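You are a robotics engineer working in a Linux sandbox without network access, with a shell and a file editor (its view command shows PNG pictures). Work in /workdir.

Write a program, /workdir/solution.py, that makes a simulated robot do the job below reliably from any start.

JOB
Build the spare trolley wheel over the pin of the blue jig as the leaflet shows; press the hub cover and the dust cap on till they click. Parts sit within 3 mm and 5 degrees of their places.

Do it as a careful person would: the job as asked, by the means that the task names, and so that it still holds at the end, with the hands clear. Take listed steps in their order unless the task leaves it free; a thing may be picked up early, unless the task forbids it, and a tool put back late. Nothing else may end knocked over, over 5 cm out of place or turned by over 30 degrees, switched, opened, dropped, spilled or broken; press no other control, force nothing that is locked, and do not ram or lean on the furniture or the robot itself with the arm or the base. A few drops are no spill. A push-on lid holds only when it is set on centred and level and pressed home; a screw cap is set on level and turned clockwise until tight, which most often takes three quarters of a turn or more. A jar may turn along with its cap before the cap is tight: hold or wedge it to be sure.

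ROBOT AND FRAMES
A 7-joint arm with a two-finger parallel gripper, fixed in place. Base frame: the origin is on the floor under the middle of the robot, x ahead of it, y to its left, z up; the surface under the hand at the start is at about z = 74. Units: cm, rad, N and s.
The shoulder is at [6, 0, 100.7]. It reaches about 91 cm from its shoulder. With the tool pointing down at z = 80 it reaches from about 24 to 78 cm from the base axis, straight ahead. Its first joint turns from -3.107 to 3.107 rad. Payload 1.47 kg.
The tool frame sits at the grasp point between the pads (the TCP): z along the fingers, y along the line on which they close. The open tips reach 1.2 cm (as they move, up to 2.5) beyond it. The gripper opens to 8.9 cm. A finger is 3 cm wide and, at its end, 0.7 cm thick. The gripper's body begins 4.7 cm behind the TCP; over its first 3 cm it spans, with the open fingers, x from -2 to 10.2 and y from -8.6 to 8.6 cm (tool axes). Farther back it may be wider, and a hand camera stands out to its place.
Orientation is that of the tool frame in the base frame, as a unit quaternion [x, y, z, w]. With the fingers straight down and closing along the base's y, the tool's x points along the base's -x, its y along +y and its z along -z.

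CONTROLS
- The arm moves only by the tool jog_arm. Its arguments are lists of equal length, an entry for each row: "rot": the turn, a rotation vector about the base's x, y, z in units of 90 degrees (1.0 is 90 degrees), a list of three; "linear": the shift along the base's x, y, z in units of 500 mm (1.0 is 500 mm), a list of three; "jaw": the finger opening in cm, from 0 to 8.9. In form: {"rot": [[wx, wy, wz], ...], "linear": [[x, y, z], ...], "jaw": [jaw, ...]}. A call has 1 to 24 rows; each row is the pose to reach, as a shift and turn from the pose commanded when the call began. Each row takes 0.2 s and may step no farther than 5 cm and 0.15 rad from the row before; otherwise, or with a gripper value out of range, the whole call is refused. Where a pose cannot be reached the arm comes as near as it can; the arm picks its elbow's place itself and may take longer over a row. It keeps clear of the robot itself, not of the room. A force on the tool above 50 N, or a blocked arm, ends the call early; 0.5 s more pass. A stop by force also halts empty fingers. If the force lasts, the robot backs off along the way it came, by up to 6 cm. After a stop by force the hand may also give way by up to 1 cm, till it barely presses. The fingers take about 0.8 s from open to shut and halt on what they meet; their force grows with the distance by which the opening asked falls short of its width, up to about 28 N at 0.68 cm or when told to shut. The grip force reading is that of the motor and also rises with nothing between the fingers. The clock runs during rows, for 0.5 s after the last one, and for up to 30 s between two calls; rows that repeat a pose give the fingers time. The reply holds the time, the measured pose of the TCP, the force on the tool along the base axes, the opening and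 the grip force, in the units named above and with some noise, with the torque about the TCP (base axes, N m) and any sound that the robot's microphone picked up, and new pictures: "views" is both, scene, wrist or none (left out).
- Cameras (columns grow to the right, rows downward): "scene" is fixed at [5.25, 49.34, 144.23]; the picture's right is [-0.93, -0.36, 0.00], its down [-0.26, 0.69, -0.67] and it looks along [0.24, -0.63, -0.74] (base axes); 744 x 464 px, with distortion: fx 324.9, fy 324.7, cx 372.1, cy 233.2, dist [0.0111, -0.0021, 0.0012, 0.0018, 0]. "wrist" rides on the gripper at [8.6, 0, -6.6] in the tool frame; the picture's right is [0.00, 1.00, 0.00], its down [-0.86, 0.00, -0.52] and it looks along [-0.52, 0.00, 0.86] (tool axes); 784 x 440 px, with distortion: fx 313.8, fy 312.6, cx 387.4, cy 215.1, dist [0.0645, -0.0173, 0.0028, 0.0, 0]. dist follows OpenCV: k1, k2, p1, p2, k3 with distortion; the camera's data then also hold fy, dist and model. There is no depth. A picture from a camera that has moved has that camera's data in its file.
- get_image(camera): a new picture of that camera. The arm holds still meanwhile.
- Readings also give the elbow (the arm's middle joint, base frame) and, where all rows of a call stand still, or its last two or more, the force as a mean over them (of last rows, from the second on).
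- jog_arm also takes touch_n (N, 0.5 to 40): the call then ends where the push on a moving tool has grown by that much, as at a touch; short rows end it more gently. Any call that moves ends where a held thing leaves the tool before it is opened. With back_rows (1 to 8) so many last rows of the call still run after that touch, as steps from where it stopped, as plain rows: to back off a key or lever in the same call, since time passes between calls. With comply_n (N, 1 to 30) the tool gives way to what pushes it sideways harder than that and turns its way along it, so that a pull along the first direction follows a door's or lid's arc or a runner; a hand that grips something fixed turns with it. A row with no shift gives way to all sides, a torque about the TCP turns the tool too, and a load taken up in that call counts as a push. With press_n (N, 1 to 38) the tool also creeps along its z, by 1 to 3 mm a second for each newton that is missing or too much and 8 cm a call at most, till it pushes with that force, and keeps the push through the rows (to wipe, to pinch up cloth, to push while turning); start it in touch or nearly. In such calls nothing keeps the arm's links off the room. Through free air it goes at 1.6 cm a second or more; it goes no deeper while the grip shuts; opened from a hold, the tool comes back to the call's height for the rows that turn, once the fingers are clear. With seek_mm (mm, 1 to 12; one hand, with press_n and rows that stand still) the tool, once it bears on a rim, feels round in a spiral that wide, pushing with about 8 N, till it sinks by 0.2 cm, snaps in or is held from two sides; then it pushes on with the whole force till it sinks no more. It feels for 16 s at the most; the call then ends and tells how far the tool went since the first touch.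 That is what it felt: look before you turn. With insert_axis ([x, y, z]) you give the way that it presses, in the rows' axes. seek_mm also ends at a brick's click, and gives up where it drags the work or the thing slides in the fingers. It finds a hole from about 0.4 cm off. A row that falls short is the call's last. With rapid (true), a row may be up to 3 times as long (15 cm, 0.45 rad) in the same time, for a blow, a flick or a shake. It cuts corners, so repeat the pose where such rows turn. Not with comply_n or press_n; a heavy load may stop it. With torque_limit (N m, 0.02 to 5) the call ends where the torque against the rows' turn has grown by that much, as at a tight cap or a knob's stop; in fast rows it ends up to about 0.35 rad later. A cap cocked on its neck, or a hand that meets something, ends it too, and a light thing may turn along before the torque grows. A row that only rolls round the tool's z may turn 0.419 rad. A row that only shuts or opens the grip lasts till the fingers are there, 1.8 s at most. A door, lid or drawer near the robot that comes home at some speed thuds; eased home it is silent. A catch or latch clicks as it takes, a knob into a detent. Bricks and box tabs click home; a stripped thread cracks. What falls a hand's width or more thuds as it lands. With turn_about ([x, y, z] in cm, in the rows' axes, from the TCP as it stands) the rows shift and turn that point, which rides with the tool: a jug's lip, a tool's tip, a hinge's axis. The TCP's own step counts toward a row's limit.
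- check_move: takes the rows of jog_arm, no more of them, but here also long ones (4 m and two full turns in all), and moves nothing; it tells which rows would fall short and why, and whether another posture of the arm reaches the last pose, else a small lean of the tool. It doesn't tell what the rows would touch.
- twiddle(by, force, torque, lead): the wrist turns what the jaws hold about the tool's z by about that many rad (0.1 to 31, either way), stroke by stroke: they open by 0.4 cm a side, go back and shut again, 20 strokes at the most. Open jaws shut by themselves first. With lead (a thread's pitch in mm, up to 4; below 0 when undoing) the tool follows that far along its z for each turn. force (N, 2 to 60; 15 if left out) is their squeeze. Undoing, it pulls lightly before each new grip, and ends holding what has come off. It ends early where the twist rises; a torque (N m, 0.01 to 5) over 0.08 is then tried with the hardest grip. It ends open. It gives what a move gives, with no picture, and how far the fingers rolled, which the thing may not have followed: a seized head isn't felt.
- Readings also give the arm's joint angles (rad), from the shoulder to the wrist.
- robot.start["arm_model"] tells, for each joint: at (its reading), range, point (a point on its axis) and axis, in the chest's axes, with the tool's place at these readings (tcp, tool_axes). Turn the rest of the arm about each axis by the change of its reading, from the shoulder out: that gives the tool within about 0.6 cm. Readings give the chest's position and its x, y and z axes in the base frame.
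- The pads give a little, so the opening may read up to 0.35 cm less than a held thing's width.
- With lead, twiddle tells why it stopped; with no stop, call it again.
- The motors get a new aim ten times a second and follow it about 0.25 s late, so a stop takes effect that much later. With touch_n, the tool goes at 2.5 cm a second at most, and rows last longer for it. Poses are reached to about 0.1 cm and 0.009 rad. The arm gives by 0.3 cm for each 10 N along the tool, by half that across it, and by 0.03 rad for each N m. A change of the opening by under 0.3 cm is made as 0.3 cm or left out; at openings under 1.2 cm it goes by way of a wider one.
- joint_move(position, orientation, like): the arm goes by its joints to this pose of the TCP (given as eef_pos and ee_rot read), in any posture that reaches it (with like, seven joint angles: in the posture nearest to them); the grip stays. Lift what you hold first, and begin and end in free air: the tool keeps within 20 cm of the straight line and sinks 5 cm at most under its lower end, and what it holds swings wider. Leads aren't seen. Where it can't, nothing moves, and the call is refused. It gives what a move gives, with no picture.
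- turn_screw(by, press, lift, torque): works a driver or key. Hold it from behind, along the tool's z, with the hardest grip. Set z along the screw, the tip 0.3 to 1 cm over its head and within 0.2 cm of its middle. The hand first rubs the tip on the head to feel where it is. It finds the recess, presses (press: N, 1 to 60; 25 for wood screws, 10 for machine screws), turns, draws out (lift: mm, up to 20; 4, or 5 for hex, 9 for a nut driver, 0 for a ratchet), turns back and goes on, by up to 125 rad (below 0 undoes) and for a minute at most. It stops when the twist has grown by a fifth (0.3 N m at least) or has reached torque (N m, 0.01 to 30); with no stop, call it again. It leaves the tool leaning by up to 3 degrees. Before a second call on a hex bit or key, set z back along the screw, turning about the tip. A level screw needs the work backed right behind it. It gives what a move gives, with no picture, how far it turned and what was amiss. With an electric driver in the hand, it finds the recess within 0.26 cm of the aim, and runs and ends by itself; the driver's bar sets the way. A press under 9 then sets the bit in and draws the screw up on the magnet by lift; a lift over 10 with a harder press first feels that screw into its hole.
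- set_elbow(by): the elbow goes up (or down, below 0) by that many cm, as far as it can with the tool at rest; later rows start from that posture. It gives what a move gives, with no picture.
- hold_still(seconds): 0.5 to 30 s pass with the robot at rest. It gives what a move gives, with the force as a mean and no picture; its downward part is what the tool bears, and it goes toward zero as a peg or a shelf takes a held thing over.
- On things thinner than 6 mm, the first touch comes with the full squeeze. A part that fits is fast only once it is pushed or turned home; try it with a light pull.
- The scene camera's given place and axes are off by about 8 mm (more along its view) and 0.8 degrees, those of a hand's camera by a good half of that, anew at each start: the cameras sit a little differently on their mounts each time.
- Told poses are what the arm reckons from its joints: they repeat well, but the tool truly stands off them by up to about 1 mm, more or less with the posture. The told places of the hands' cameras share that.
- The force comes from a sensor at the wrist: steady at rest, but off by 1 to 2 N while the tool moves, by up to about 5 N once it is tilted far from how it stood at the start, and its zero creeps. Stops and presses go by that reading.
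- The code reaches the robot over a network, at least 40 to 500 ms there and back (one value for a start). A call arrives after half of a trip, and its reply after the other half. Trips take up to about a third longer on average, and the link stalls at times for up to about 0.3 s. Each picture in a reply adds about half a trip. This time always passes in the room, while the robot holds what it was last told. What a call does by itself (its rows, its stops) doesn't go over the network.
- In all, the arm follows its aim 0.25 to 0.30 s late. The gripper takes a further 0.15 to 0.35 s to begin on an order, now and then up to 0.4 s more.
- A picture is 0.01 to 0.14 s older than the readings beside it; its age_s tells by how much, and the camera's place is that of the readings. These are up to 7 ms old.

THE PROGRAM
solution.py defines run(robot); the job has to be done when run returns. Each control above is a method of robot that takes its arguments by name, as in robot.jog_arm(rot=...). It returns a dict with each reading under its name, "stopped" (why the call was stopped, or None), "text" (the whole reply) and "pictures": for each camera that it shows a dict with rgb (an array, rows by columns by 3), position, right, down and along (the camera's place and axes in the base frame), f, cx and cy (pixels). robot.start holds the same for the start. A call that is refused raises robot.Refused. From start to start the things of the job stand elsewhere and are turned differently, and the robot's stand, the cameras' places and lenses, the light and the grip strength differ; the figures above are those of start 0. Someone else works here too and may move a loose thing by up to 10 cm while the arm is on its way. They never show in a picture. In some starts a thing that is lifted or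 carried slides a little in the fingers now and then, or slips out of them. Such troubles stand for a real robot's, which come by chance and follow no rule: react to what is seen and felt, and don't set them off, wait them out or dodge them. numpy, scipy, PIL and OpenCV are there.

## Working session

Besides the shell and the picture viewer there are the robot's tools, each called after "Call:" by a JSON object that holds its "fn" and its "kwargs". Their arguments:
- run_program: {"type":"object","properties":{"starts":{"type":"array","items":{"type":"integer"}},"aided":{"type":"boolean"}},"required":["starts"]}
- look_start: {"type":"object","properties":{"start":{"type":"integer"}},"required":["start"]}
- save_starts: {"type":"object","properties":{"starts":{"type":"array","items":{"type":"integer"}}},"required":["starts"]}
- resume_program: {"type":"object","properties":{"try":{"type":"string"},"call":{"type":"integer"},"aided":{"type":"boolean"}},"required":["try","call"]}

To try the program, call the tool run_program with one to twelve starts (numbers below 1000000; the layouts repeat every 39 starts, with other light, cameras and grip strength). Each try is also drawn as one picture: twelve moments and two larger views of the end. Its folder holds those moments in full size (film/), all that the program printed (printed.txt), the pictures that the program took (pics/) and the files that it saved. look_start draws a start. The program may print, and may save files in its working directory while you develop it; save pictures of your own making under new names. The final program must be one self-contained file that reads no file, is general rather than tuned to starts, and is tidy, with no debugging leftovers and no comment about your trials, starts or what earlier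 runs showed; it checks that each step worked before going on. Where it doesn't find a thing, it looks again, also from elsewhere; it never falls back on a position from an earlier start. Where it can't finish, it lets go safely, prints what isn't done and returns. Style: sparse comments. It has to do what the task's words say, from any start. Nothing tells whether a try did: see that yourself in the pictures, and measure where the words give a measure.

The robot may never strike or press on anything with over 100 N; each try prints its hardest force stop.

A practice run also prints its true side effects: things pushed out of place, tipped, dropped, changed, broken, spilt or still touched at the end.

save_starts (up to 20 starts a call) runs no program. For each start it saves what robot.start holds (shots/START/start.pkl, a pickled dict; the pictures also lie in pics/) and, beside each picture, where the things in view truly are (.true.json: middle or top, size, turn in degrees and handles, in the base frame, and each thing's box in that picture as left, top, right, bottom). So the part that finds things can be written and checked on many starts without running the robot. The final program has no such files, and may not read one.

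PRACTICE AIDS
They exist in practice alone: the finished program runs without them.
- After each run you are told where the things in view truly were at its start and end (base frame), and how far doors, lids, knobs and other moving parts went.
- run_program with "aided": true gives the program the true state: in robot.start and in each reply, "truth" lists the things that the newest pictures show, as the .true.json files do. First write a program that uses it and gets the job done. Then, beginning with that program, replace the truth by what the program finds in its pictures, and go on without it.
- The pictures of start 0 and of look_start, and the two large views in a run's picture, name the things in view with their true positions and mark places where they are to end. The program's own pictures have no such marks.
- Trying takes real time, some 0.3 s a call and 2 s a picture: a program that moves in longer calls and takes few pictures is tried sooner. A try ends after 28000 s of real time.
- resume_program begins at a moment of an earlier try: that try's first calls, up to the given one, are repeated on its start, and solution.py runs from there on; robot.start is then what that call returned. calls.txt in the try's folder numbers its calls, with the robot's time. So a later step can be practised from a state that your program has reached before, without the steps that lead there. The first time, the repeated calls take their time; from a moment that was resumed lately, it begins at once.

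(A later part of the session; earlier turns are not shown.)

```bash
cd /workdir && sed -n 1,420p solution.py
```

```text
"""Builds the spare trolley wheel over the pin of the blue jig. Units: cm, rad, N."""
from functools import cached_property

import cv2
import numpy as np
from scipy.optimize import least_squares
from scipy.signal import fftconvolve
from scipy.spatial.transform import Rotation

UP = np.array([0.0, 0.0, 1.0])

# Half sections (radius, height) of the round things; a trailing 0 marks a corner that shows no clear edge.
SECTION = {
    'jig': [(0, 0, 0), (3.59, 0), (3.59, 1.12), (3.5, 1.2, 0), (0.4, 1.2), (0.4, 6.25, 0), (0.175, 7.0), (0, 7.0, 0)],
    'sleeve': [(0.43, 0, 0), (0.6, 0), (0.6, 5.03), (0.56, 5.08, 0), (0.43, 5.06)],
    'bearing': [(0.63, 0.08, 0), (1.6, 0.05), (1.6, 0.92, 0), (1.53, 1), (1.3, 0.99), (0.9, 0.99), (0.71, 1), (0.63, 0.9, 0)],
    'spacer': [(0.64, 0, 0), (0.9, 0.02), (0.9, 2.52), (0.85, 2.57, 0), (0.64, 2.53)],
    'dish': [(1.64, 0, 0), (2.2, 0, 0), (2.2, 0.42, 0), (4.95, 0.42), (4.95, 0.7), (4.5, 0.7), (4.5, 1.82), (4.31, 2),
             (4.09, 2), (4.09, 0.71), (2, 0.7), (2, 2.86), (1.85, 3.01), (0.97, 3.01), (0.97, 1.1), (1.64, 1, 0)],
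    'tyre': [(4.68, 0, 0), (5.6, 0, 0), (6.06, 0.31), (6.26, 1.23), (6.05, 2.15), (5.6, 2.46), (4.7, 2.46),
             (4.555, 2.3), (4.555, 0.12)],
    'cover': [(4.1, 0, 0), (4.45, 0, 0), (4.45, 1.2, 0), (4.93, 1.2), (4.94, 1.47), (4.85, 1.58, 0), (2.2, 1.58),
              (2.2, 2.51), (2.09, 2.6), (1.76, 2.6), (1.64, 2.49), (1.64, 1.58), (0.97, 1.57), (0.97, 1.2), (4.1, 1.2, 0)],
    'cap': [(2.25, 0, 0), (2.53, 0.03), (2.535, 1.19), (2.43, 1.31, 0), (0.66, 1.32), (0.66, 1.1), (2.25, 1.1, 0)],
    'upturned dish': [(0.97, 0, 0), (2, 0, 0), (4.5, 1, 0), (4.95, 2.3), (4.95, 2.56), (1.88, 2.56), (1.88, 3), (1.64, 3),
                      (1.64, 2), (0.97, 2)],
    'upturned cover': [(0.97, 0, 0), (2.2, 0, 0), (4.94, 1.1, 0), (4.93, 1.4), (4.45, 1.4, 0), (4.45, 2.6), (4.1, 2.6),
                       (4.1, 1.4, 0), (0.97, 1.4)],
    'upturned cap': [(0.66, 0, 0), (2.53, 0, 0), (2.53, 1.3), (2.25, 1.32), (2.25, 0.2), (0.7, 0.2)],
}
UPTURNED = {kind: 'upturned ' + kind for kind in ('dish', 'cover', 'cap')}
CELL = 0.02


def unit(v):
    return v / (np.linalg.norm(v, axis=-1, keepdims=True) + 1e-12)


def turn(vector):
    return Rotation.from_rotvec(vector).as_matrix()


def cross_axes(axis):
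    a = unit(np.cross([0, 1, 0] if abs(axis[1]) < 0.8 else [1, 0, 0], axis))
    return a, np.cross(axis, a)


def angle_between(a, b):
    return float(np.arccos(np.clip(np.dot(a, b), -1, 1)))


def flat_distance(a, b):
    return float(np.linalg.norm((a - b)[:2]))


def tip_reach(opening):
    """How far the finger tips stand beyond the TCP; they move on an arc."""
    return np.sqrt(5.5 ** 2 - (opening / 2 - 0.9) ** 2) - 3.0


def solid_mask(section):
    mask = np.zeros((450, 350), np.uint8)
    corners = np.array([(p[0], p[1] + 0.5) for p in section]) / CELL
    cv2.fillPoly(mask, [np.round(corners * 16).astype(np.int32)], 1, shift=4)
    return cv2.erode(mask, np.ones((3, 3))) > 0


SOLID = {kind: solid_mask(section) for kind, section in SECTION.items()}
RADIUS = {kind: max(p[0] for p in section) for kind, section in SECTION.items()}
HEIGHT = {kind: max(p[1] for p in section) for kind, section in SECTION.items()}


class Body:
    """A round thing: the middle of its underside and its axis, with how well a picture bore it out."""

    def __init__(self, kind, base, axis=UP, match=0.0):
        self.kind, self.base, self.axis, self.match = kind, np.array(base, float), unit(np.array(axis, float)), match

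    @property
    def middle(self):
        return self.base + self.axis * HEIGHT[self.kind] / 2

    @property
    def tilt(self):
        return angle_between(self.axis, UP)

    @property
    def lying(self):
        return self.tilt > 1.1

    def moved(self, rotation, shift):
        return Body(self.kind, rotation @ self.base + shift, rotation @ self.axis, self.match)

    def turned(self, spin, pivot):
        return self.moved(turn(spin), pivot - turn(spin) @ pivot)

    def hides(self, points, eye):
        way = unit(eye - points)
        reach = np.hypot(RADIUS[self.kind], HEIGHT[self.kind] / 2)
        nearest = ((self.middle - points) * way).sum(1)
        close = np.linalg.norm(points + way * nearest[:, None] - self.middle, axis=1) < reach
        steps = np.maximum(nearest[close] - reach, 0.04)[:, None] + np.arange(0, 2 * reach, 0.07)
        q = (points[close] - self.base)[:, None] + way[close, None] * steps[..., None]
        z = q @ self.axis
        r = np.sqrt(np.maximum((q * q).sum(-1) - z * z, 0))
        rows = np.clip(np.round((z + 0.5) / CELL), 0, 449).astype(int)
        columns = np.minimum(np.round(r / CELL), 349).astype(int)
        hidden = np.zeros(len(points), bool)
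        hidden[close] = SOLID[self.kind][rows, columns].any(1)
        return hidden

    def outline(self, eye):
        """Points and tangents of the rims and of the side outlines as seen from eye."""
        a, b = cross_axes(self.axis)
        section = SECTION[self.kind]
        points, tangents = [], []
        for corner in section:
            if len(corner) == 2:
                t = np.linspace(0, 2 * np.pi, int(16 + 14 * corner[0]), endpoint=False)[:, None]
                points.append(self.base + self.axis * corner[1] + corner[0] * (np.cos(t) * a + np.sin(t) * b))
                tangents.append(np.cos(t) * b - np.sin(t) * a)
        sideways = eye - self.base - self.axis * ((eye - self.base) @ self.axis)
        for low, high in zip(section, section[1:]):
            if high[1] - low[1] > 0.8 and abs(high[0] - low[0]) < 0.02 and np.linalg.norm(sideways) > 1.5 * low[0] + 1:
                c = low[0] / np.linalg.norm(sideways)
                z = np.arange(low[1] + 0.2, high[1] - 0.1, 0.2)[:, None]
                for side in (-1, 1):
                    out = c * unit(sideways) + side * np.sqrt(1 - c * c) * np.cross(self.axis, unit(sideways))
                    points.append(self.base + self.axis * z + low[0] * out)
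                    tangents.append(np.tile(self.axis, (len(z), 1)))
        return np.vstack(points), np.vstack(tangents)


class View:
    """A picture of the hand camera, with the camera's corrected pose and the tool's pose."""

    def __init__(self, picture, mount, correction, opening):
        self.lens = {key: picture[key] for key in ('f', 'fy', 'cx', 'cy', 'dist')}
        u, _, vt = np.linalg.svd(np.array([picture['right'], picture['down'], picture['along']]).T)
        self.told_axes, self.told_eye = u @ vt, np.array(picture['position'], float)
        self.tool_axes = self.told_axes @ mount[0].T
        self.tool = self.told_eye - self.tool_axes @ mount[1]
        self.opening = opening
        self.rgb = cv2.GaussianBlur(picture['rgb'].astype(np.float32), (0, 0), 0.6)
        self.tone = np.sqrt(self.rgb + 4) * 16
        self.grey = np.zeros(3, np.float32)
        colours = self.colour(self.rgb[::6, ::6]).reshape(-1, 3)
        self.grey = np.median(colours[(abs(colours[:, :2]) < 0.17).all(1) & (colours[:, 2] > np.log(55))], 0)
        self.correct(correction)

    def colour(self, rgb):
        red, green, blue = np.moveaxis(np.log(rgb + 5), -1, 0)
        return np.stack([red - green, blue - green, green], -1) - self.grey

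    def correct(self, correction):
        self.eye = self.told_eye + self.told_axes @ correction[:3]
        self.axes = self.told_axes @ turn(correction[3:6])

    def project(self, points):
        q = (points - self.eye) @ self.axes
        depth = np.maximum(q[..., 2], 1e-3)
        x, y = q[..., 0] / depth, q[..., 1] / depth
        r2 = np.minimum(x * x + y * y, 3)
        k1, k2, p1, p2, k3 = self.lens['dist']
        gain = 1 + r2 * (k1 + r2 * (k2 + r2 * k3))
        u = x * gain + 2 * p1 * x * y + p2 * (r2 + 2 * x * x)
        v = y * gain + 2 * p2 * x * y + p1 * (r2 + 2 * y * y)
        return np.stack([self.lens['f'] * u + self.lens['cx'], self.lens['fy'] * v + self.lens['cy']], -1)

    @staticmethod
    def sample(image, pixels):
        flat = np.clip(pixels.reshape(-1, 2), -9, 9999).astype(np.float32)
        grid = np.resize(flat, (-(-len(flat) // 1000), 1000, 2))
        values = cv2.remap(image, grid, None, cv2.INTER_LINEAR, borderMode=cv2.BORDER_REPLICATE)
        return values.reshape((-1,) + image.shape[2:])[:len(flat)].reshape(pixels.shape[:-1] + image.shape[2:])

    def shows(self, points, margin=0.06):
        """Which points lie in the picture and not behind a finger."""
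        pixels = self.project(points)
        seen = (pixels > 4).all(-1) & (pixels < np.array(self.rgb.shape[1::-1]) - 5).all(-1)
        eye = (self.eye - self.tool) @ self.tool_axes
        ray = (points - self.eye) @ self.tool_axes + 1e-9
        half, tip = self.opening / 2, tip_reach(self.opening)
        for side in (-1, 1):
            for depth, thick, start in ((1.55, 0.7, 0), (1.55, 1.25, 1.9), (1.7, 2.9, 4.3), (1.7, 4.5, 5.6)):
                low = np.array([-depth, min(side * half, side * (half + thick)), -9]) - margin
                high = np.array([depth, max(side * half, side * (half + thick)), tip - start]) + margin
                a, b = (low - eye) / ray, (high - eye) / ray
                enter, leave = np.minimum(a, b).max(-1), np.maximum(a, b).min(-1)
                seen &= ~((enter < leave) & (enter < 1) & (leave > 0))
        return seen

    def outline(self, body, others=()):
        points, tangents = body.outline(self.eye)
        keep = self.shows(points)
        for solid in (body, *others):
            keep[keep] = ~solid.hides(points[keep], self.eye)
        points, tangents = points[keep], tangents[keep]
        along = unit(self.project(points + 0.01 * tangents) - self.project(points))
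        return points, np.stack([along[:, 1], -along[:, 0]], -1)

    def edges(self, pixels, normals, span):
        """Offset along each normal to the likeliest edge within span pixels, and its contrast."""
        steps = np.arange(-np.ceil(span) - 1, np.ceil(span) + 1.01, 0.25)
        line = pixels[:, None] + normals[:, None] * steps[:, None]
        along = np.stack([-normals[:, 1], normals[:, 0]], -1)[:, None]
        tone = sum(self.sample(self.tone, line + k * along) for k in (-1.2, 0, 1.2)) / 3
        slope, steps = np.linalg.norm(tone[:, 4:] - tone[:, :-4], axis=-1), steps[3:-3]
        inner = slope[:, 1:-1]
        peaks = inner * (inner > slope[:, :-2]) * (inner >= slope[:, 2:])
        k = (peaks * np.exp(-0.5 * (steps / span) ** 2)).argmax(1)
        n = np.arange(len(k))
        before, top, after = slope[n, k], slope[n, k + 1], slope[n, k + 2]
        return steps[k] + 0.25 * np.clip(0.5 * (before - after) / (before - 2 * top + after - 1e-9), -0.5, 0.5), peaks[n, k]

    @cached_property
    def slopes(self):
        tone = cv2.GaussianBlur(self.tone, (0, 0), 1.0)
        return cv2.Sobel(tone, -1, 1, 0) / 8, cv2.Sobel(tone, -1, 0, 1) / 8


def edge_weight(contrast):
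    return np.clip((contrast - 2) / 10, 0, 1)


def refine(views, guess, spread, lean=1e-4, others=(), spans=(3, 2, 1.3, 1, 1)):
    """Fits a body's outline to the edges. spread (matrix or per axis) and lean say how far it may be from guess."""
    spread = np.diag(spread) if np.ndim(spread) == 1 else spread
    spin = np.reshape(lean, (-1, 1)) * np.array(cross_axes(guess.axis))
    body, state = guess, np.zeros(5)
    for span in spans:
        rows, misses, weights = [], [], []
        for view in views:
            points, normals = view.outline(body, others)
            if len(points) < 8:
                continue
            pixels = view.project(points)
            offset, contrast = view.edges(pixels, normals, span)
            # The last move swells the outline: blur makes small things look larger or smaller, not nearer.
            swell = 0.015 * unit(np.cross(body.axis, np.cross(points - body.base, body.axis)))
            moves = [*spread, *(np.cross(w, points - body.middle) for w in spin), swell]
            rows.append(np.stack([((view.project(points + 1e-3 * m) - pixels) * normals).sum(1) * 1e3 for m in moves], 1))
            misses.append(offset)
            weights.append(edge_weight(contrast))
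        if not rows:
            return Body(guess.kind, guess.base, guess.axis)
        rows, misses, weights = np.vstack(rows), np.concatenate(misses), np.concatenate(weights)
        step = np.zeros(6)
        for scale in (0.6, 0.4, 0.3, 0.3):
            w = 2 * weights / (1 + ((misses - rows @ step) / (scale * span)) ** 2) ** 2
            step = np.linalg.solve(rows.T @ (rows * w[:, None]) + np.eye(6), rows.T @ (w * misses) - np.r_[state, 0])
        state = state + step[:5]
        axis = turn(state[3:] @ spin) @ guess.axis
        match = float(np.mean(weights * np.exp(-0.5 * ((misses - rows @ step) / 0.45) ** 2)))
        body = Body(guess.kind, guess.middle + state[:3] @ spread - axis * HEIGHT[guess.kind] / 2, axis, match)
    return body


def search(view, guess, shifts, others=(), count=3):
    """The few shifts of guess that lay its outline best on the picture's edges."""
    points, normals = view.outline(guess, others)
    if len(points) < 8:
        return [Body(guess.kind, guess.base, guess.axis)]
    thin = slice(None, None, max(1, len(points) // 110))
    points, normals = points[thin], normals[thin]
    pixels = view.project(points[None] + shifts[:, None])
    du, dv = (view.sample(slope, pixels) for slope in view.slopes)
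    across = np.linalg.norm(du * normals[:, :1] + dv * normals[:, 1:], axis=-1)
    along = np.linalg.norm(dv * normals[:, :1] - du * normals[:, 1:], axis=-1)
    score = np.sqrt(np.clip(across - along, 0, 15)).mean(1)
    found = []
    for _ in range(count):
        best = shifts[score.argmax()]
        found.append(Body(guess.kind, guess.base + best, guess.axis, score.max()))
        score[np.linalg.norm(shifts - best, axis=1) < 0.25] = -1
    return found


def shift_grid(first, second, step):
    counts = [2 * int(np.linalg.norm(v) / step) + 1 for v in (first, second)]
    i, j = np.meshgrid(*[np.linspace(-1, 1, n) * (n > 1) for n in counts])
    return i.reshape(-1, 1) * first + j.reshape(-1, 1) * second


def best_of(bodies):
    return max(bodies, key=lambda body: body.match)


def locate(view, guess, within, others=(), rise=0.05, lean=1e-4):
    """Finds a body that is at about the height of guess and within that many cm of it."""
    step = max(np.linalg.norm(guess.base - view.eye) / view.lens['f'] * 1.3, within / 25)
    starts = search(view, guess, shift_grid(np.array([within, 0, 0]), np.array([0, within, 0]), step), others)
    lean = (0.15, 1e-4) if guess.lying else lean
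    return best_of(refine([view], start, (0.3, 0.3, rise), lean, others, (2, 1.3, 1, 1)) for start in starts)


def locate_askew(view, guess, others):
    """Finds a body that has come to rest with one side on something else."""
    radius, starts = RADIUS[guess.kind], []
    shifts = shift_grid(np.array([0.8, 0, 0]), np.array([0, 0.8, 0]), 0.08)
    for angle in np.arange(12) * np.pi / 6:
        way = np.array([np.cos(angle), np.sin(angle), 0])
        for lift in (0.5, 1.0, 1.6):
            tipped = guess.turned(np.cross(way, UP) * lift / 2 / radius, guess.base - radius * way)
            starts += search(view, tipped, shifts, others, 1)
    starts.sort(key=lambda body: -body.match)
    return best_of(refine([view], start, (0.3, 0.3, 0.15), 0.05, others) for start in starts[:4])


def locate_fallen(views, guess, others):
    """Finds a lying tube from two views; either end, or both, may rest on something."""
    ends, starts = [guess.base, 2 * guess.middle - guess.base], []
    rays = [(views[0].eye - end) / (views[0].eye - end)[2] for end in ends]
    for lifts in ((0, 0), (0, 1.4), (1.4, 0), (1.2, 1.2)):
        first, second = (end + lift * ray for end, lift, ray in zip(ends, lifts, rays))
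        axis = unit(second - first)
        body = Body(guess.kind, (first + second - axis * HEIGHT[guess.kind]) / 2, axis)
        starts += search(views[1], body, shift_grid(np.array([0.4, 0, 0]), np.array([0, 0.4, 0]), 0.06), others, 2)
    best = best_of(refine(views, start, (0.3, 0.3, 0.1), 0.1, others, (4, 3, 2, 1.3, 1, 1)) for start in starts)
    level = Body(best.kind, np.r_[best.base[:2], guess.middle[2]], best.axis * [1, 1, 0], best.match)
    return level if abs(best.axis[2]) * HEIGHT[best.kind] < 0.6 and abs(best.middle[2] - level.middle[2]) < 0.3 else best


def locate_held(view, guess):
    """Finds a gripped body, which may have slid between the pads and tipped about their closing line."""
    across = view.tool_axes[:, 1]
    ahead = np.cross(UP, across)
    spread = np.array([0.05 * ahead, 0.05 * across, 0.15 * UP])
    fit = lambda start: refine([view], start, spread, 0.04, (), (2, 1.3, 1, 1))
    tipped = [guess.turned(across * angle, view.tool + 2 * view.tool_axes[:, 2]) for angle in np.arange(-0.6, 0.61, 0.06)]
    best = fit(guess)
    for sideways, margin in ((0.07, 0.05), (0.7, 0.08)):
        shifts = shift_grid(ahead * sideways, UP * 1.0, 0.06) - UP * 0.5
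        starts = sorted((search(view, body, shifts, count=1)[0] for body in tipped), key=lambda body: -body.match)
        slid = fit(best_of(fit(start) for start in starts[:4]))
        if slid.match > best.match + margin:
            best = slid
    return best


SHOULDER = np.array([6.0, 0.0, 100.7])
TABLE = 74.0
PLATE = TABLE + 1.2
GRID = 0.14
# Mean and spread of log(R/G), log(B/G) and log(G), taken against the table.
COLOURS = {'table': ((0, 0.01, -0.1), (0.07, 0.08, 0.4)), 'blue': ((-0.35, 0.42, -0.5), (0.2, 0.2, 0.5)),
           'wood': ((0.29, -0.32, -0.35), (0.1, 0.15, 0.5)), 'hole': ((0.1, -0.2, -2.0), (0.3, 0.5, 0.7)),
           'white': ((0.03, -0.03, 0.3), (0.07, 0.08, 0.45)), 'grey': ((0, 0.03, -0.65), (0.1, 0.1, 0.45)),
           'steel': ((0.01, 0.02, 0), (0.1, 0.1, 0.5)), 'red': ((0.9, -0.05, -0.8), (0.35, 0.2, 0.6)),
           'yellow': ((0.25, -1, 0.1), (0.15, 0.4, 0.45)), 'brass': ((0.17, -0.8, 0), (0.12, 0.35, 0.7))}
# What shows from above: rims (radius, height) and coloured rings (radius, height, colour).
RIMS = {'jig': [(3.59, 1.12)], 'sleeve': [(0.45, 5.05)], 'bearing': [(1.55, 1), (1.3, 1), (0.9, 1), (0.66, 1)],
        'spacer': [(0.9, 2.55), (0.64, 2.55)], 'dish': [(4.5, 1.9), (4.09, 2), (1.95, 3), (0.97, 3)],
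        'tyre': [(6.25, 1.3), (4.56, 2.3)], 'cover': [(4.94, 1.5), (2.2, 2.5), (1.64, 2.5)], 'cap': [(2.53, 1.2), (0.66, 1.3)],
        'upturned dish': [(4.95, 2.5), (1.64, 3)], 'upturned cover': [(4.94, 1.3), (4.1, 2.6)], 'upturned cap': [(2.53, 1.3)],
        'stray sleeve': [(0.45, 5.05)]}
RINGS = {'jig': [(1.6, 1.2, 'blue'), (3, 1.2, 'blue')],
         'sleeve': [(1.9, 0, 'wood'), (0.15, 5.05, 'hole'), (4.3, -1.2, 'table')],
         'bearing': [(1.1, 1, 'grey'), (1.45, 1, 'steel'), (0.78, 1, 'steel'), (2.6, 0, 'table')],
         'spacer': [(0.77, 2.57, 'white'), (2.4, 0, 'table')],
         'dish': [(3.2, 1.4, 'red'), (1.45, 3, 'red')],
         'tyre': [(5.3, 2.4, 'grey'), (2.5, 0, 'table')],
         'cover': [(3, 1.58, 'grey'), (4.2, 1.58, 'grey')],
         'cap': [(1.6, 1.3, 'yellow'), (3.8, 0, 'table')],
         'upturned dish': [(3.5, 2.5, 'red')],
         'upturned cover': [(3, 1.4, 'grey')],
         'upturned cap': [(1.6, 0.7, 'yellow'), (3.8, 0, 'table')],
         'stray sleeve': [(0.52, 5.05, 'brass'), (0.15, 5.05, 'hole'), (1.2, 5.05, 'table')]}
TUBES = {'sleeve': 'brass', 'spacer': 'white'}
# Things that a fallen tube may come to rest on, with the height of their flat face.
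LEDGE = {'jig': 1.2, 'cover': 1.58, 'dish': 0.7}


def ring_kernel(radius, stretch):
    """A ring, drawn out into an oval by plus and minus stretch (x + iy), and its edges' doubled directions."""
    n = int(radius + abs(stretch) + 3)
    z = np.arange(-n, n + 1)[:, None] + 1j * np.arange(-n, n + 1)
    if stretch:
        z = z - stretch * np.clip((z / stretch).real, -1, 1)
    ring = np.exp(-0.5 * ((abs(z) - radius) / 0.8) ** 2)
    return (ring / ring.sum()).astype(np.float32), np.exp(-2j * np.angle(z)).astype(np.complex64)


def likeness(colour, name):
    mean, spread = np.float32(COLOURS[name])
    return np.exp(-0.5 * (((colour - mean) / spread) ** 2).sum(-1))


class TopView:
    """A view laid flat on the table, in which round things are sought by their rims and colours."""

    def __init__(self, view):
        self.eye = view.eye
        coarse = np.dstack(np.meshgrid(np.arange(10, 105.), np.arange(-85, 85.), [TABLE], indexing='ij'))
        inside = coarse[view.shows(coarse) & (np.linalg.norm(coarse - view.eye, axis=-1) < 1.7 * (view.eye[2] - TABLE))]
        self.corner = inside.min(0)[:2] - 1
        counts = ((inside.max(0)[:2] + 1 - self.corner) / GRID / 4).astype(int) * 4
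        points = np.dstack(np.meshgrid(*[c + GRID * np.arange(n) for c, n in zip(self.corner, counts)], [TABLE], indexing='ij'))
        pixels = view.project(points)
        self.points = points[..., :2]
        self.valid = view.shows(points[2::4, 2::4], 0.15).repeat(4, 0).repeat(4, 1).astype(np.float32)
        tone = view.sample(view.tone, pixels)
        slope = ((cv2.Sobel(tone, -1, 0, 1) + 1j * cv2.Sobel(tone, -1, 1, 0)) ** 2).sum(-1) / 64
        self.grain = self.valid * slope / (abs(slope) + 1e-6) * edge_weight(np.sqrt(abs(slope)))
        self.colour = view.colour(view.sample(view.rgb, pixels))

    def ring_mean(self, plane, radius, height, stretch=0):
        zoom = (self.eye[2] - TABLE) / (self.eye[2] - height)
        ring, phase = ring_kernel(radius * zoom / GRID, stretch * zoom / GRID)
        total = fftconvolve(plane, ring * phase if np.iscomplexobj(plane) else ring, 'same').real
        mean = np.maximum(total, 0) / np.maximum(cv2.filter2D(self.valid, -1, ring), 0.7)
        foot = (self.eye[1::-1] - self.corner[::-1]) / GRID
        return cv2.warpAffine(mean.astype(np.float32), np.c_[zoom * np.eye(2), foot * (1 - zoom)], plane.shape[::-1],
                              flags=cv2.WARP_INVERSE_MAP | cv2.INTER_LINEAR)

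    def room(self, part):
        """For each point, the distance to anything but bare table and that part."""
        busy = (abs(self.grain) > 0.35) | (likeness(self.colour, 'table') < 0.03)
        busy = cv2.blur(busy.astype(np.float32), (5, 5)) > 0.4
        rays = part.outline(self.eye)[0] - self.eye
```

```bash
cd /workdir && sed -n 420,800p solution.py
```

```text
        rays = part.outline(self.eye)[0] - self.eye
        shadow = (self.eye + rays * (TABLE - self.eye[2]) / rays[:, 2:])[:, :2]
        own = cv2.fillConvexPoly(np.zeros(busy.shape, np.uint8), cv2.convexHull(np.int32((shadow - self.corner)[:, ::-1] / GRID)), 1)
        bare = (~busy | (cv2.dilate(own, np.ones((13, 13))) > 0)) & (self.valid > 0)
        return cv2.distanceTransform(np.pad(np.uint8(bare), 1), cv2.DIST_L2, 5)[1:-1, 1:-1] * GRID

    def leaflets(self):
        """Points on the leaflets, which slant up and back from long straight edges that face the robot."""
        neutral = self.valid * (cv2.blur(self.colour[..., 0], (21, 21)) < 0.12)
        lines = cv2.createLineSegmentDetector(0, 0.5).detect(np.uint8(np.clip(128 + 150 * self.colour[..., 2], 0, 255)))[0]
        for ends in () if lines is None else lines.reshape(-1, 2, 2):
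            a, b = (np.r_[self.corner + GRID * end[::-1], TABLE] for end in ends)
            way, length = unit(b - a), flat_distance(a, b)
            back = np.cross(UP, way)
            if length > 20 and back @ unit(a + b - 2 * SHOULDER) > 0.55 and View.sample(neutral, np.linspace(*ends)).mean() > 0.6:
                for height in range(22):
                    yield from np.linspace(a - way / 2, b + way / 2, int(length)) + height * (UP + 0.73 * back)

    def peaks(self, score, count):
        for _ in range(count):
            best = np.unravel_index(score.argmax(), score.shape)
            yield best, float(score[best])
            score = score * (np.linalg.norm(self.points - self.points[best], axis=-1) > 2.6)

    def spots(self, kind):
        """The likeliest places of an upright thing, with their scores as match."""
        level = PLATE if kind == 'sleeve' else TABLE
        rings = [self.ring_mean(self.valid * likeness(self.colour, name), r, level + h) for r, h, name in RINGS[kind]]
        score = np.prod(rings, 0) ** (1 / len(rings)) * np.mean([self.ring_mean(self.grain, r, level + h) for r, h in RIMS[kind]], 0)
        if kind == 'spacer':
            # The inner ring of a bearing looks much the same.
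            score *= 1 - self.ring_mean(self.grain, 1.42, level + 2.5) ** 2
            for bearing in self.spots('bearing'):
                score *= (bearing.match < 0.45) | (np.linalg.norm(self.points - bearing.base[:2], axis=-1) > 2.2)
        return [Body(kind, [*self.points[best], level], match=match) for best, match in self.peaks(score, 3)]

    def lying_spots(self, kind, ledges):
        """The same for a tube that has fallen on its side."""
        radius, half = RADIUS[kind], HEIGHT[kind] / 2
        shade = lambda name: self.valid * likeness(self.colour, name)
        near = lambda body: np.linalg.norm(self.points - body.base[:2], axis=-1) < 8
        own = shade(TUBES[kind])
        ground = np.max([shade('table'), shade('wood'), *(shade(RINGS[body.kind][0][2]) * near(body) for body in ledges)], 0)
        ways, scores = np.exp(1j * np.pi * np.arange(16) / 16), []
        for way in ways:
            mean = lambda plane, r: self.ring_mean(plane, r, TABLE + radius, way * (half - 0.8 * radius))
            scores.append(mean(self.grain, radius) * np.sqrt(mean(own, 0.4 * radius) * mean(ground, radius + 0.6)))
        found = []
        for best, match in self.peaks(np.max(scores, 0), 3):
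            way = ways[np.argmax([score[best] for score in scores])]
            axis = np.array([way.real, way.imag, 0])
            middle = np.r_[self.points[best], TABLE + radius]
            shift = self.ledge_shift(middle, ledges)
            found.append(Body(kind, middle + shift - half * axis, axis, match - (0.05 if shift.any() else 0.22)))
        return found

    def ledge_shift(self, point, ledges):
        """How much nearer the camera a tube's point is where the tube rests on one of these, not on the table."""
        for body in ledges:
            shift = (self.eye - point) * LEDGE[body.kind] / (self.eye - point)[2]
            if flat_distance(point + shift, body.base) < RADIUS[body.kind]:
                return shift
        return np.zeros(3)


def has_colour(view, body):
    radius, height, name = RINGS[body.kind][0]
    a, b = cross_axes(body.axis)
    t = np.linspace(0, 2 * np.pi, 24)[:, None]
    ring = body.base + height * body.axis + radius * (np.cos(t) * a + np.sin(t) * b)
    return likeness(view.colour(view.sample(view.rgb, view.project(ring))), name).mean() > 0.03


def uncovered(view, part, stack):
    """How clearly those edges of the stack show that the part would hide."""
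    points, normals = map(np.vstack, zip(*(view.outline(body, stack) for body in stack)))
    pixels, own = view.project(points), view.project(view.outline(part, stack)[0])
    hidden = part.hides(points, view.eye) & (np.linalg.norm(pixels[:, None] - own, axis=-1) > 3).all(1)
    if hidden.sum() < 5:
        return 0.0
    offset, contrast = view.edges(pixels[hidden], normals[hidden], 1.3)
    return np.mean(edge_weight(contrast) * np.exp(-0.5 * offset ** 2))


def locate_dropped(views, kind, near):
    """Finds a flat part that fell near that point and may lean on something or lie on top of it."""
    radius, starts = RADIUS[kind], []
    shifts = shift_grid(np.array([8.0, 0, 0]), np.array([0, 8.0, 0]), 0.18)
    for tilt in np.arange(0, 1.1, 0.18):
        count = int(1 + 22 * np.sin(tilt))
        for angle in np.arange(count) * 2 * np.pi / count:
            axis = turn(UP * angle) @ [np.sin(tilt), 0, np.cos(tilt)]
            for lift in (0, 2.5) if tilt < 0.6 else (0,):
                starts += search(views[0], Body(kind, near + UP * (lift + radius * np.sin(tilt)), axis), shifts, count=2)
    starts.sort(key=lambda body: -body.match * (0.1 + has_colour(views[0], body)))
    along = lambda body: np.arange(-2, 2, 0.1)[:, None] * unit(views[0].eye - body.middle)
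    found = [refine(views, search(views[1], body, along(body), count=1)[0], (0.3, 0.3, 0.3), 0.1) for body in starts[:40]]
    found = [body for body in sorted(found, key=lambda body: -body.match) if has_colour(views[0], body)]
    return best_of([Body(kind, near)] + [refine(views, body, (0.3, 0.3, 0.3), 0.1) for body in found[:5]])


def either_way(part, find):
    """The part as it was found, or upturned if that fits about as well: an upturned part shows more edges."""
    other = find(UPTURNED[part.kind]) if part.kind in UPTURNED else part
    return other if other.match > 0.83 * part.match else part


def calibrate(views, jig):
    """The hand camera's shift and turn on its mount, and the jig, from several views of the jig."""
    marks = []
    for view in views:
        start = locate(view, jig, 2.0, rise=0.5)
        body = refine([view], start, (0.3, 0.3, 0.5), 0.02)
        if body.match > 0.35:
            points, normals = view.outline(body)
            pixels = view.project(points)
            offset, contrast = view.edges(pixels, normals, 1.3)
            model = (points - body.base) @ turn(np.cross(UP, body.axis))
            marks.append((view, model, pixels + offset[:, None] * normals, normals, edge_weight(contrast)))

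    def misses(state):
        found = [state[:3] / 0.5, state[3:6] / 0.01]
        for view, model, pixels, normals, weight in marks:
            view.correct(state[:6])
            found.append(weight * ((view.project(model + [*state[6:], TABLE]) - pixels) * normals).sum(1))
        return np.concatenate(found)

    state = least_squares(misses, [*np.zeros(6), *jig.base[:2]], loss='soft_l1', x_scale='jac').x
    for view in views:
        view.correct(state[:6])
    return state[:6], Body('jig', [*state[6:], TABLE], match=len(marks) / len(views))


OPEN = 8.9


def bearing_of(point):
    return float(np.arctan2(point[1] - SHOULDER[1], point[0] - SHOULDER[0]))


def attitude(yaw, lean=0.0):
    """Tool axes with the camera ahead along yaw and the fingers leaning that way from straight down."""
    return turn([0, 0, yaw]) @ turn([0, -lean, 0]) @ np.diag([1.0, -1.0, -1.0])


def spare_reach(place, axes):
    way = place - 24.67 * axes[:, 2] - SHOULDER
    along = way @ axes[:, 2]
    return 64.9 - np.hypot(along, np.linalg.norm(way - along * axes[:, 2]) - 7.6)


class Arm:
    """Keeps track of the commanded pose, so that moves can be given in the base frame."""

    def __init__(self, robot):
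        self.robot, self.jaw, self.clicks, self.swung = robot, OPEN, 0, False
        self.note(robot.start)
        self.place, self.axes = self.told
        picture = robot.start['pictures']['wrist']
        camera = np.array([picture['right'], picture['down'], picture['along']]).T
        self.mount = self.axes.T @ camera, self.axes.T @ (picture['position'] - self.place)
        self.correction = np.zeros(6)

    def note(self, reply):
        self.reply = reply
        self.told = np.array(reply['eef_pos'], float), Rotation.from_quat(reply['ee_rot']).as_matrix()
        self.force = np.array(reply.get('mean force') or reply['wrist_force'], float)
        self.width = reply['width']
        self.clicks += any(sound in reply['text'].partition('heard')[2] for sound in ('snap', 'click'))

    @property
    def twisted(self):
        """Whether the elbow has gone to the side or the wrist has flipped over."""
        joints = self.reply['joint angles']
        return abs(joints[2]) > 1.2 or abs(joints[4]) > 2.0 or joints[5] < -0.5

    @property
    def fell_short(self):
        return 'out of reach' in self.reply['text'] or 'blocked' in str(self.reply['stopped'])

    def swing(self, place, axes):
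        """Goes by the joints into the posture with the elbow up."""
        self.note(self.robot.joint_move(position=place.tolist(), orientation=Rotation.from_matrix(axes).as_quat().tolist(),
                                        like=[bearing_of(place), 0, 0, 1.8, 0, 1.3, 0]))
        self.place, self.axes, self.swung = place, axes, True

    def rows(self, poses, **options):
        """Runs up to 24 rows. Tells whether all of them were run."""
        spins = [Rotation.from_matrix(axes @ self.axes.T).as_rotvec() for _, axes in poses]
        self.note(self.robot.jog_arm(rot=[(spin / (np.pi / 2)).tolist() for spin in spins], jaw=[float(self.jaw)] * len(poses),
                                     linear=[((place - self.place) / 50).tolist() for place, _ in poses], **options))
        done = not (self.reply['stopped'] or self.fell_short)
        self.place, self.axes = poses[-1] if done else self.told
        return done

    def go(self, place, axes=None, step=3.0, **options):
        """Moves in a straight line, step cm a row. Tells whether it got there."""
        axes = self.axes if axes is None else axes
        spin = Rotation.from_matrix(axes @ self.axes.T).as_rotvec()
        count = int(max(np.linalg.norm(place - self.place) / step, np.linalg.norm(spin) / 0.12)) + 1
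        poses = [(self.place + k * (place - self.place), turn(k * spin) @ self.axes) for k in np.arange(1, count + 1) / count]
        return all(self.rows(poses[i:i + 24], **options) for i in range(0, count, 24))

    def grip(self, jaw):
        self.jaw = np.clip(jaw, 0, OPEN)
        self.rows([(self.place, self.axes)])

    def rest(self):
        self.note(self.robot.hold_still(seconds=0.5))
        return self.force

    def look(self):
        reply = self.robot.get_image(camera='wrist')
        return View(reply['pictures']['wrist'], self.mount, self.correction, self.width)


PIN_TIP = TABLE + HEIGHT['jig']
# A part whose underside is higher above the jig's plate than this still rests on the sleeve's end.
PERCHED = HEIGHT['sleeve'] - 0.35
# The leaflet's order: each part with its seat above the jig's plate.
STEPS = [('sleeve', 0), ('bearing', 0), ('spacer', 1.0), ('dish', 0), ('tyre', 0.7), ('cover', 2.03), ('bearing', 3.61), ('cap', 3.65)]
CLICKS = ('cover', 'cap')
# Width between the pads, height of the fingers' lowest corner, rise of their end allowed at the part, shift sideways.
GRIP = {'sleeve': (1.2, 2.6, 0.9, 0), 'bearing': (3.2, 0.17, 0.1, 0), 'spacer': (1.8, 0.6, 0.6, 0), 'dish': (4.0, 1.2, 0.6, 0),
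        'tyre': (1.75, 1.35, 0.1, 5.28), 'cover': (4.4, 1.72, 0.1, 0), 'cap': (5.07, 0.2, 0.2, 0),
        'upturned dish': (3.76, 2.6, 0.05, 0), 'upturned cover': (0.5, 1.6, 0.1, 4.25), 'upturned cap': (5.07, 0.2, 0.2, 0)}
# For turning a part over: the hand's lean as it grips, its lean as it lets go, and the TCP's height then.
OVERTURN = {'upturned dish': (-0.7, 1.25, 3.2), 'upturned cover': (-0.7, 1.25, 3.2), 'upturned cap': (1.0, -1.15, 7.4)}
# For pressing a part home: the opening, the height of the face that the finger tips bear on, and the most force.
PRESS = {'bearing': (1.7, 1.0, 38), 'dish': (2.4, 3.0, 30), 'tyre': (OPEN, 2.46, 30), 'cover': (5.2, 1.58, 42), 'cap': (2.4, 1.32, 42)}
# Views of the jig for the camera's calibration: the tool's turn, and its place from the jig in its own axes.
CALIBRATION = [(0, (0, 0, -24)), (0, (-7, 0, -11)), (-1.3, (0, 0, -11)), (0, (-2, 10, -11)), (0, (-2, -10, -11)),
               (1.3, (0, 0, -11)), (0, (4, 0, -11))]


class Stuck(Exception):
    pass


def clearance(place, axes, opening, points):
    """Least distance from the hand to these points; below 0 where one lies inside it."""
    q, half, tip = (points - place) @ axes, opening / 2, tip_reach(opening)
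    q[:, 1] = abs(q[:, 1])
    boxes = [((-1.5, half - 0.5, -5), (1.5, half + 0.7, tip)), ((-1.5, half, -5), (1.5, half + 1.3, tip - 1.9)),
             ((-1.7, half - 1.2, -8), (1.7, half + 2.9, tip - 4.3)), ((-2, half - 2.4, -8), (2, half + 4.5, tip - 5.6)),
             ((-2, -9, -20), (10.2, 4.6, -4.7)), ((-4.5, -9, -30), (4.5, 4.5, -7.7))]
    gaps = np.array([np.maximum(low - q, q - high) for low, high in boxes])
    return (np.linalg.norm(np.maximum(gaps, 0), axis=-1) + np.minimum(gaps.max(-1), 0)).min(initial=99)


def by_ends(part, axes):
    return abs(part.axis @ axes[:, 1]) > 0.8


def grip_width(part, axes):
    return HEIGHT[part.kind] if by_ends(part, axes) else GRIP[part.kind][0]


def grip_place(part, axes, side):
    width, low, rise, shift = GRIP[part.kind]
    if by_ends(part, axes):
        return part.middle + UP * (0.2 - RADIUS[part.kind]) - axes @ [1.15 * side, 0, tip_reach(HEIGHT[part.kind])]
    if part.lying:
        end = part.middle + part.axis * np.sign(part.axis[:2] @ axes[:2, 0]) * (HEIGHT[part.kind] / 2 - 0.4)
        return end + UP * (0.17 - RADIUS[part.kind]) - axes @ [1.5, 0, tip_reach(width)]
    slope = axes[:, 0] @ part.axis
    inset = min(1.5, rise / (abs(slope) + 1e-6))
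    return part.base + part.axis * (low + inset * abs(slope)) - axes @ [(inset - 1.5) * np.sign(slope), side * shift, tip_reach(width)]


def grip_choices(part, tries, wedged):
    """Ways to hold the tool to a part, each with a cost that changes from try to try."""
    bearing = bearing_of(part.middle)
    if part.lying:
        # Leaning back here lets the hand stand the tube up without getting down to the table.
        for way in (part.axis, -part.axis):
            spin = np.angle((way[0] + 1j * way[1]) * np.exp(-1j * bearing))
            for lean in (-0.45, -0.35, -0.25, -0.15):
                cost = lean + 3 * way[2] + (0.1, 0.1, -0.2)[tries % 3] * abs(spin)
                yield cost, attitude(bearing + np.clip(spin, -2.9, 2.9), lean), 1
            # A tube that lies against something is taken by its ends and laid in the open first.
            spin = np.angle(1j * np.exp(1j * spin))
            for side in (0, 1, -1):
                cost = 0.6 - 2 * wedged + 0.1 * abs(spin) - 0.1 * (side == tries % 3 - 1)
                yield cost, attitude(bearing + np.clip(spin, -2.9, 2.9)), side
        return
    # Leaning adds reach.
    needed_lean = (flat_distance(part.base, SHOULDER) - 66) / 30
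    liked_spin = (0, 0, 0.9, 0.9, -0.9, -0.9)[tries % 6]
    tipped = turn(unit(np.cross(UP, part.axis)) * part.tilt)
    for spin in np.arange(-11, 12) * 0.2 if part.tilt > 0.3 else np.arange(-8, 9) * 0.2:
        for side in (1, -1) if GRIP[part.kind][3] else (1,):
            if part.kind in OVERTURN and part.tilt < 0.2 and abs(spin) > 0.9:
                yield -0.1 * abs(spin) - 0.3, tipped @ attitude(bearing + spin, OVERTURN[part.kind][0]), side
            for lean in np.arange(17) * 0.05:
                axes = tipped @ attitude(bearing + spin, lean)
                cost = lean + 2 * max(0, needed_lean - lean) + 0.1 * abs(spin - liked_spin)
                cost += 3 * max(0, -axes[2, 0] - 0.15) + max(0, abs(axes[2, 1]) - 0.3) + 9 * max(0, axes[2, 2] + 0.53)
                yield cost, axes, side


class Job:
    def __init__(self, robot):
        self.arm = Arm(robot)
        self.stack, self.loose, self.tops, self.undone = [], [], [], []
        self.held, self.fall, self.wedged, self.spin, self.tries = None, None, False, 0.0, 0
        self.leaflets = np.zeros((0, 3))

    @property
    def pin(self):
        return self.stack[0].base

    @property
    def outward(self):
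        return unit((self.pin - SHOULDER) * [1, 1, 0])

    @property
    def guard(self):
        """Once things are not where they were, the empty hand moves so that a touch stops it."""
        return {'touch_n': 10} if self.tries else {}

    def travel(self, place, axes, above=PIN_TIP + 6, **options):
        """Up, across and down."""
        arm = self.arm
        level = max(above, min(arm.place[2], place[2]))
        way = [(np.r_[arm.place[:2], max(level, arm.place[2])], arm.axes), (np.r_[place[:2], max(level, place[2])], axes), (place, axes)]
        return all(arm.go(p, a, **options) for p, a in way if np.linalg.norm(p - arm.place) + np.linalg.norm(a - arm.axes) > 1e-3)

    def rise(self, height=PIN_TIP + 5):
        for _ in range(3):
            if self.arm.place[2] < height - 0.1:
                self.arm.go(np.r_[self.arm.place[:2], height], step=1.5)

    def overview(self, bearing, distance=57, height=31):
        place = np.array([SHOULDER[0] + distance * np.cos(bearing), distance * np.sin(bearing), TABLE + height])
        if self.arm.swung:
            self.travel(place, attitude(bearing, 0.5))
        if self.arm.twisted or not self.arm.swung:
            self.arm.swing(place, attitude(bearing, 0.5))
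        return self.arm.look()

    def find_jig(self):
        arm = self.arm
        for bearing in (0.3, -0.25, 0.8, -0.8, 0.05, 1.3, -1.3):
            jig = TopView(self.overview(bearing)).spots('jig')[0]
            if jig.match < 0.3:
                continue
            views = [self.overview(bearing_of(jig.base))]
            for spin, offset in CALIBRATION:
                axes = attitude(bearing_of(jig.base) + spin)
                arm.go(jig.base + axes @ offset, axes)
                views.append(arm.look())
            correction, jig = calibrate(views, jig)
            if jig.match > 0.7:
                arm.correction, self.stack = correction, [jig]
                return
        raise Stuck('the blue jig was not found')

    def spots(self, top, kind):
        found = top.spots(kind)
        for other in ('upturned ' + kind, 'stray ' + kind):
            if self.tries and other in RINGS:
                found += [Body(kind, spot.base, match=spot.match) for spot in top.spots(other)]
        nearest = 3
        if self.tries and kind in TUBES:
            ledges = [body for body in self.stack + self.loose if body.kind in LEDGE and body.match > 0.3]
            for spot in found:
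                spot.base += (spot.base[2] < PLATE) * top.ledge_shift(spot.base + UP * HEIGHT[kind], ledges)
            found, nearest = found + top.lying_spots(kind, ledges), 0.7
        return [spot for spot in found if spot.match > 0.2 and nearest < flat_distance(spot.middle, self.pin) < 45
                and flat_distance(spot.middle, SHOULDER) < 90]

    def survey(self, kinds, looks):
        """Lists where loose parts of these kinds seem to lie."""
        self.tops = [TopView(self.overview(bearing_of(self.pin) + spin, distance)) for spin, distance in looks]
        found = [spot for top in self.tops for kind in kinds for spot in self.spots(top, kind)]
        self.loose = [part for part in self.loose if part.kind not in kinds]
        for part in sorted(found, key=lambda part: -part.match):
            if all(flat_distance(part.middle, other.middle) > (3 if other.kind == part.kind else 2) for other in self.loose):
                self.loose.append(part)
```

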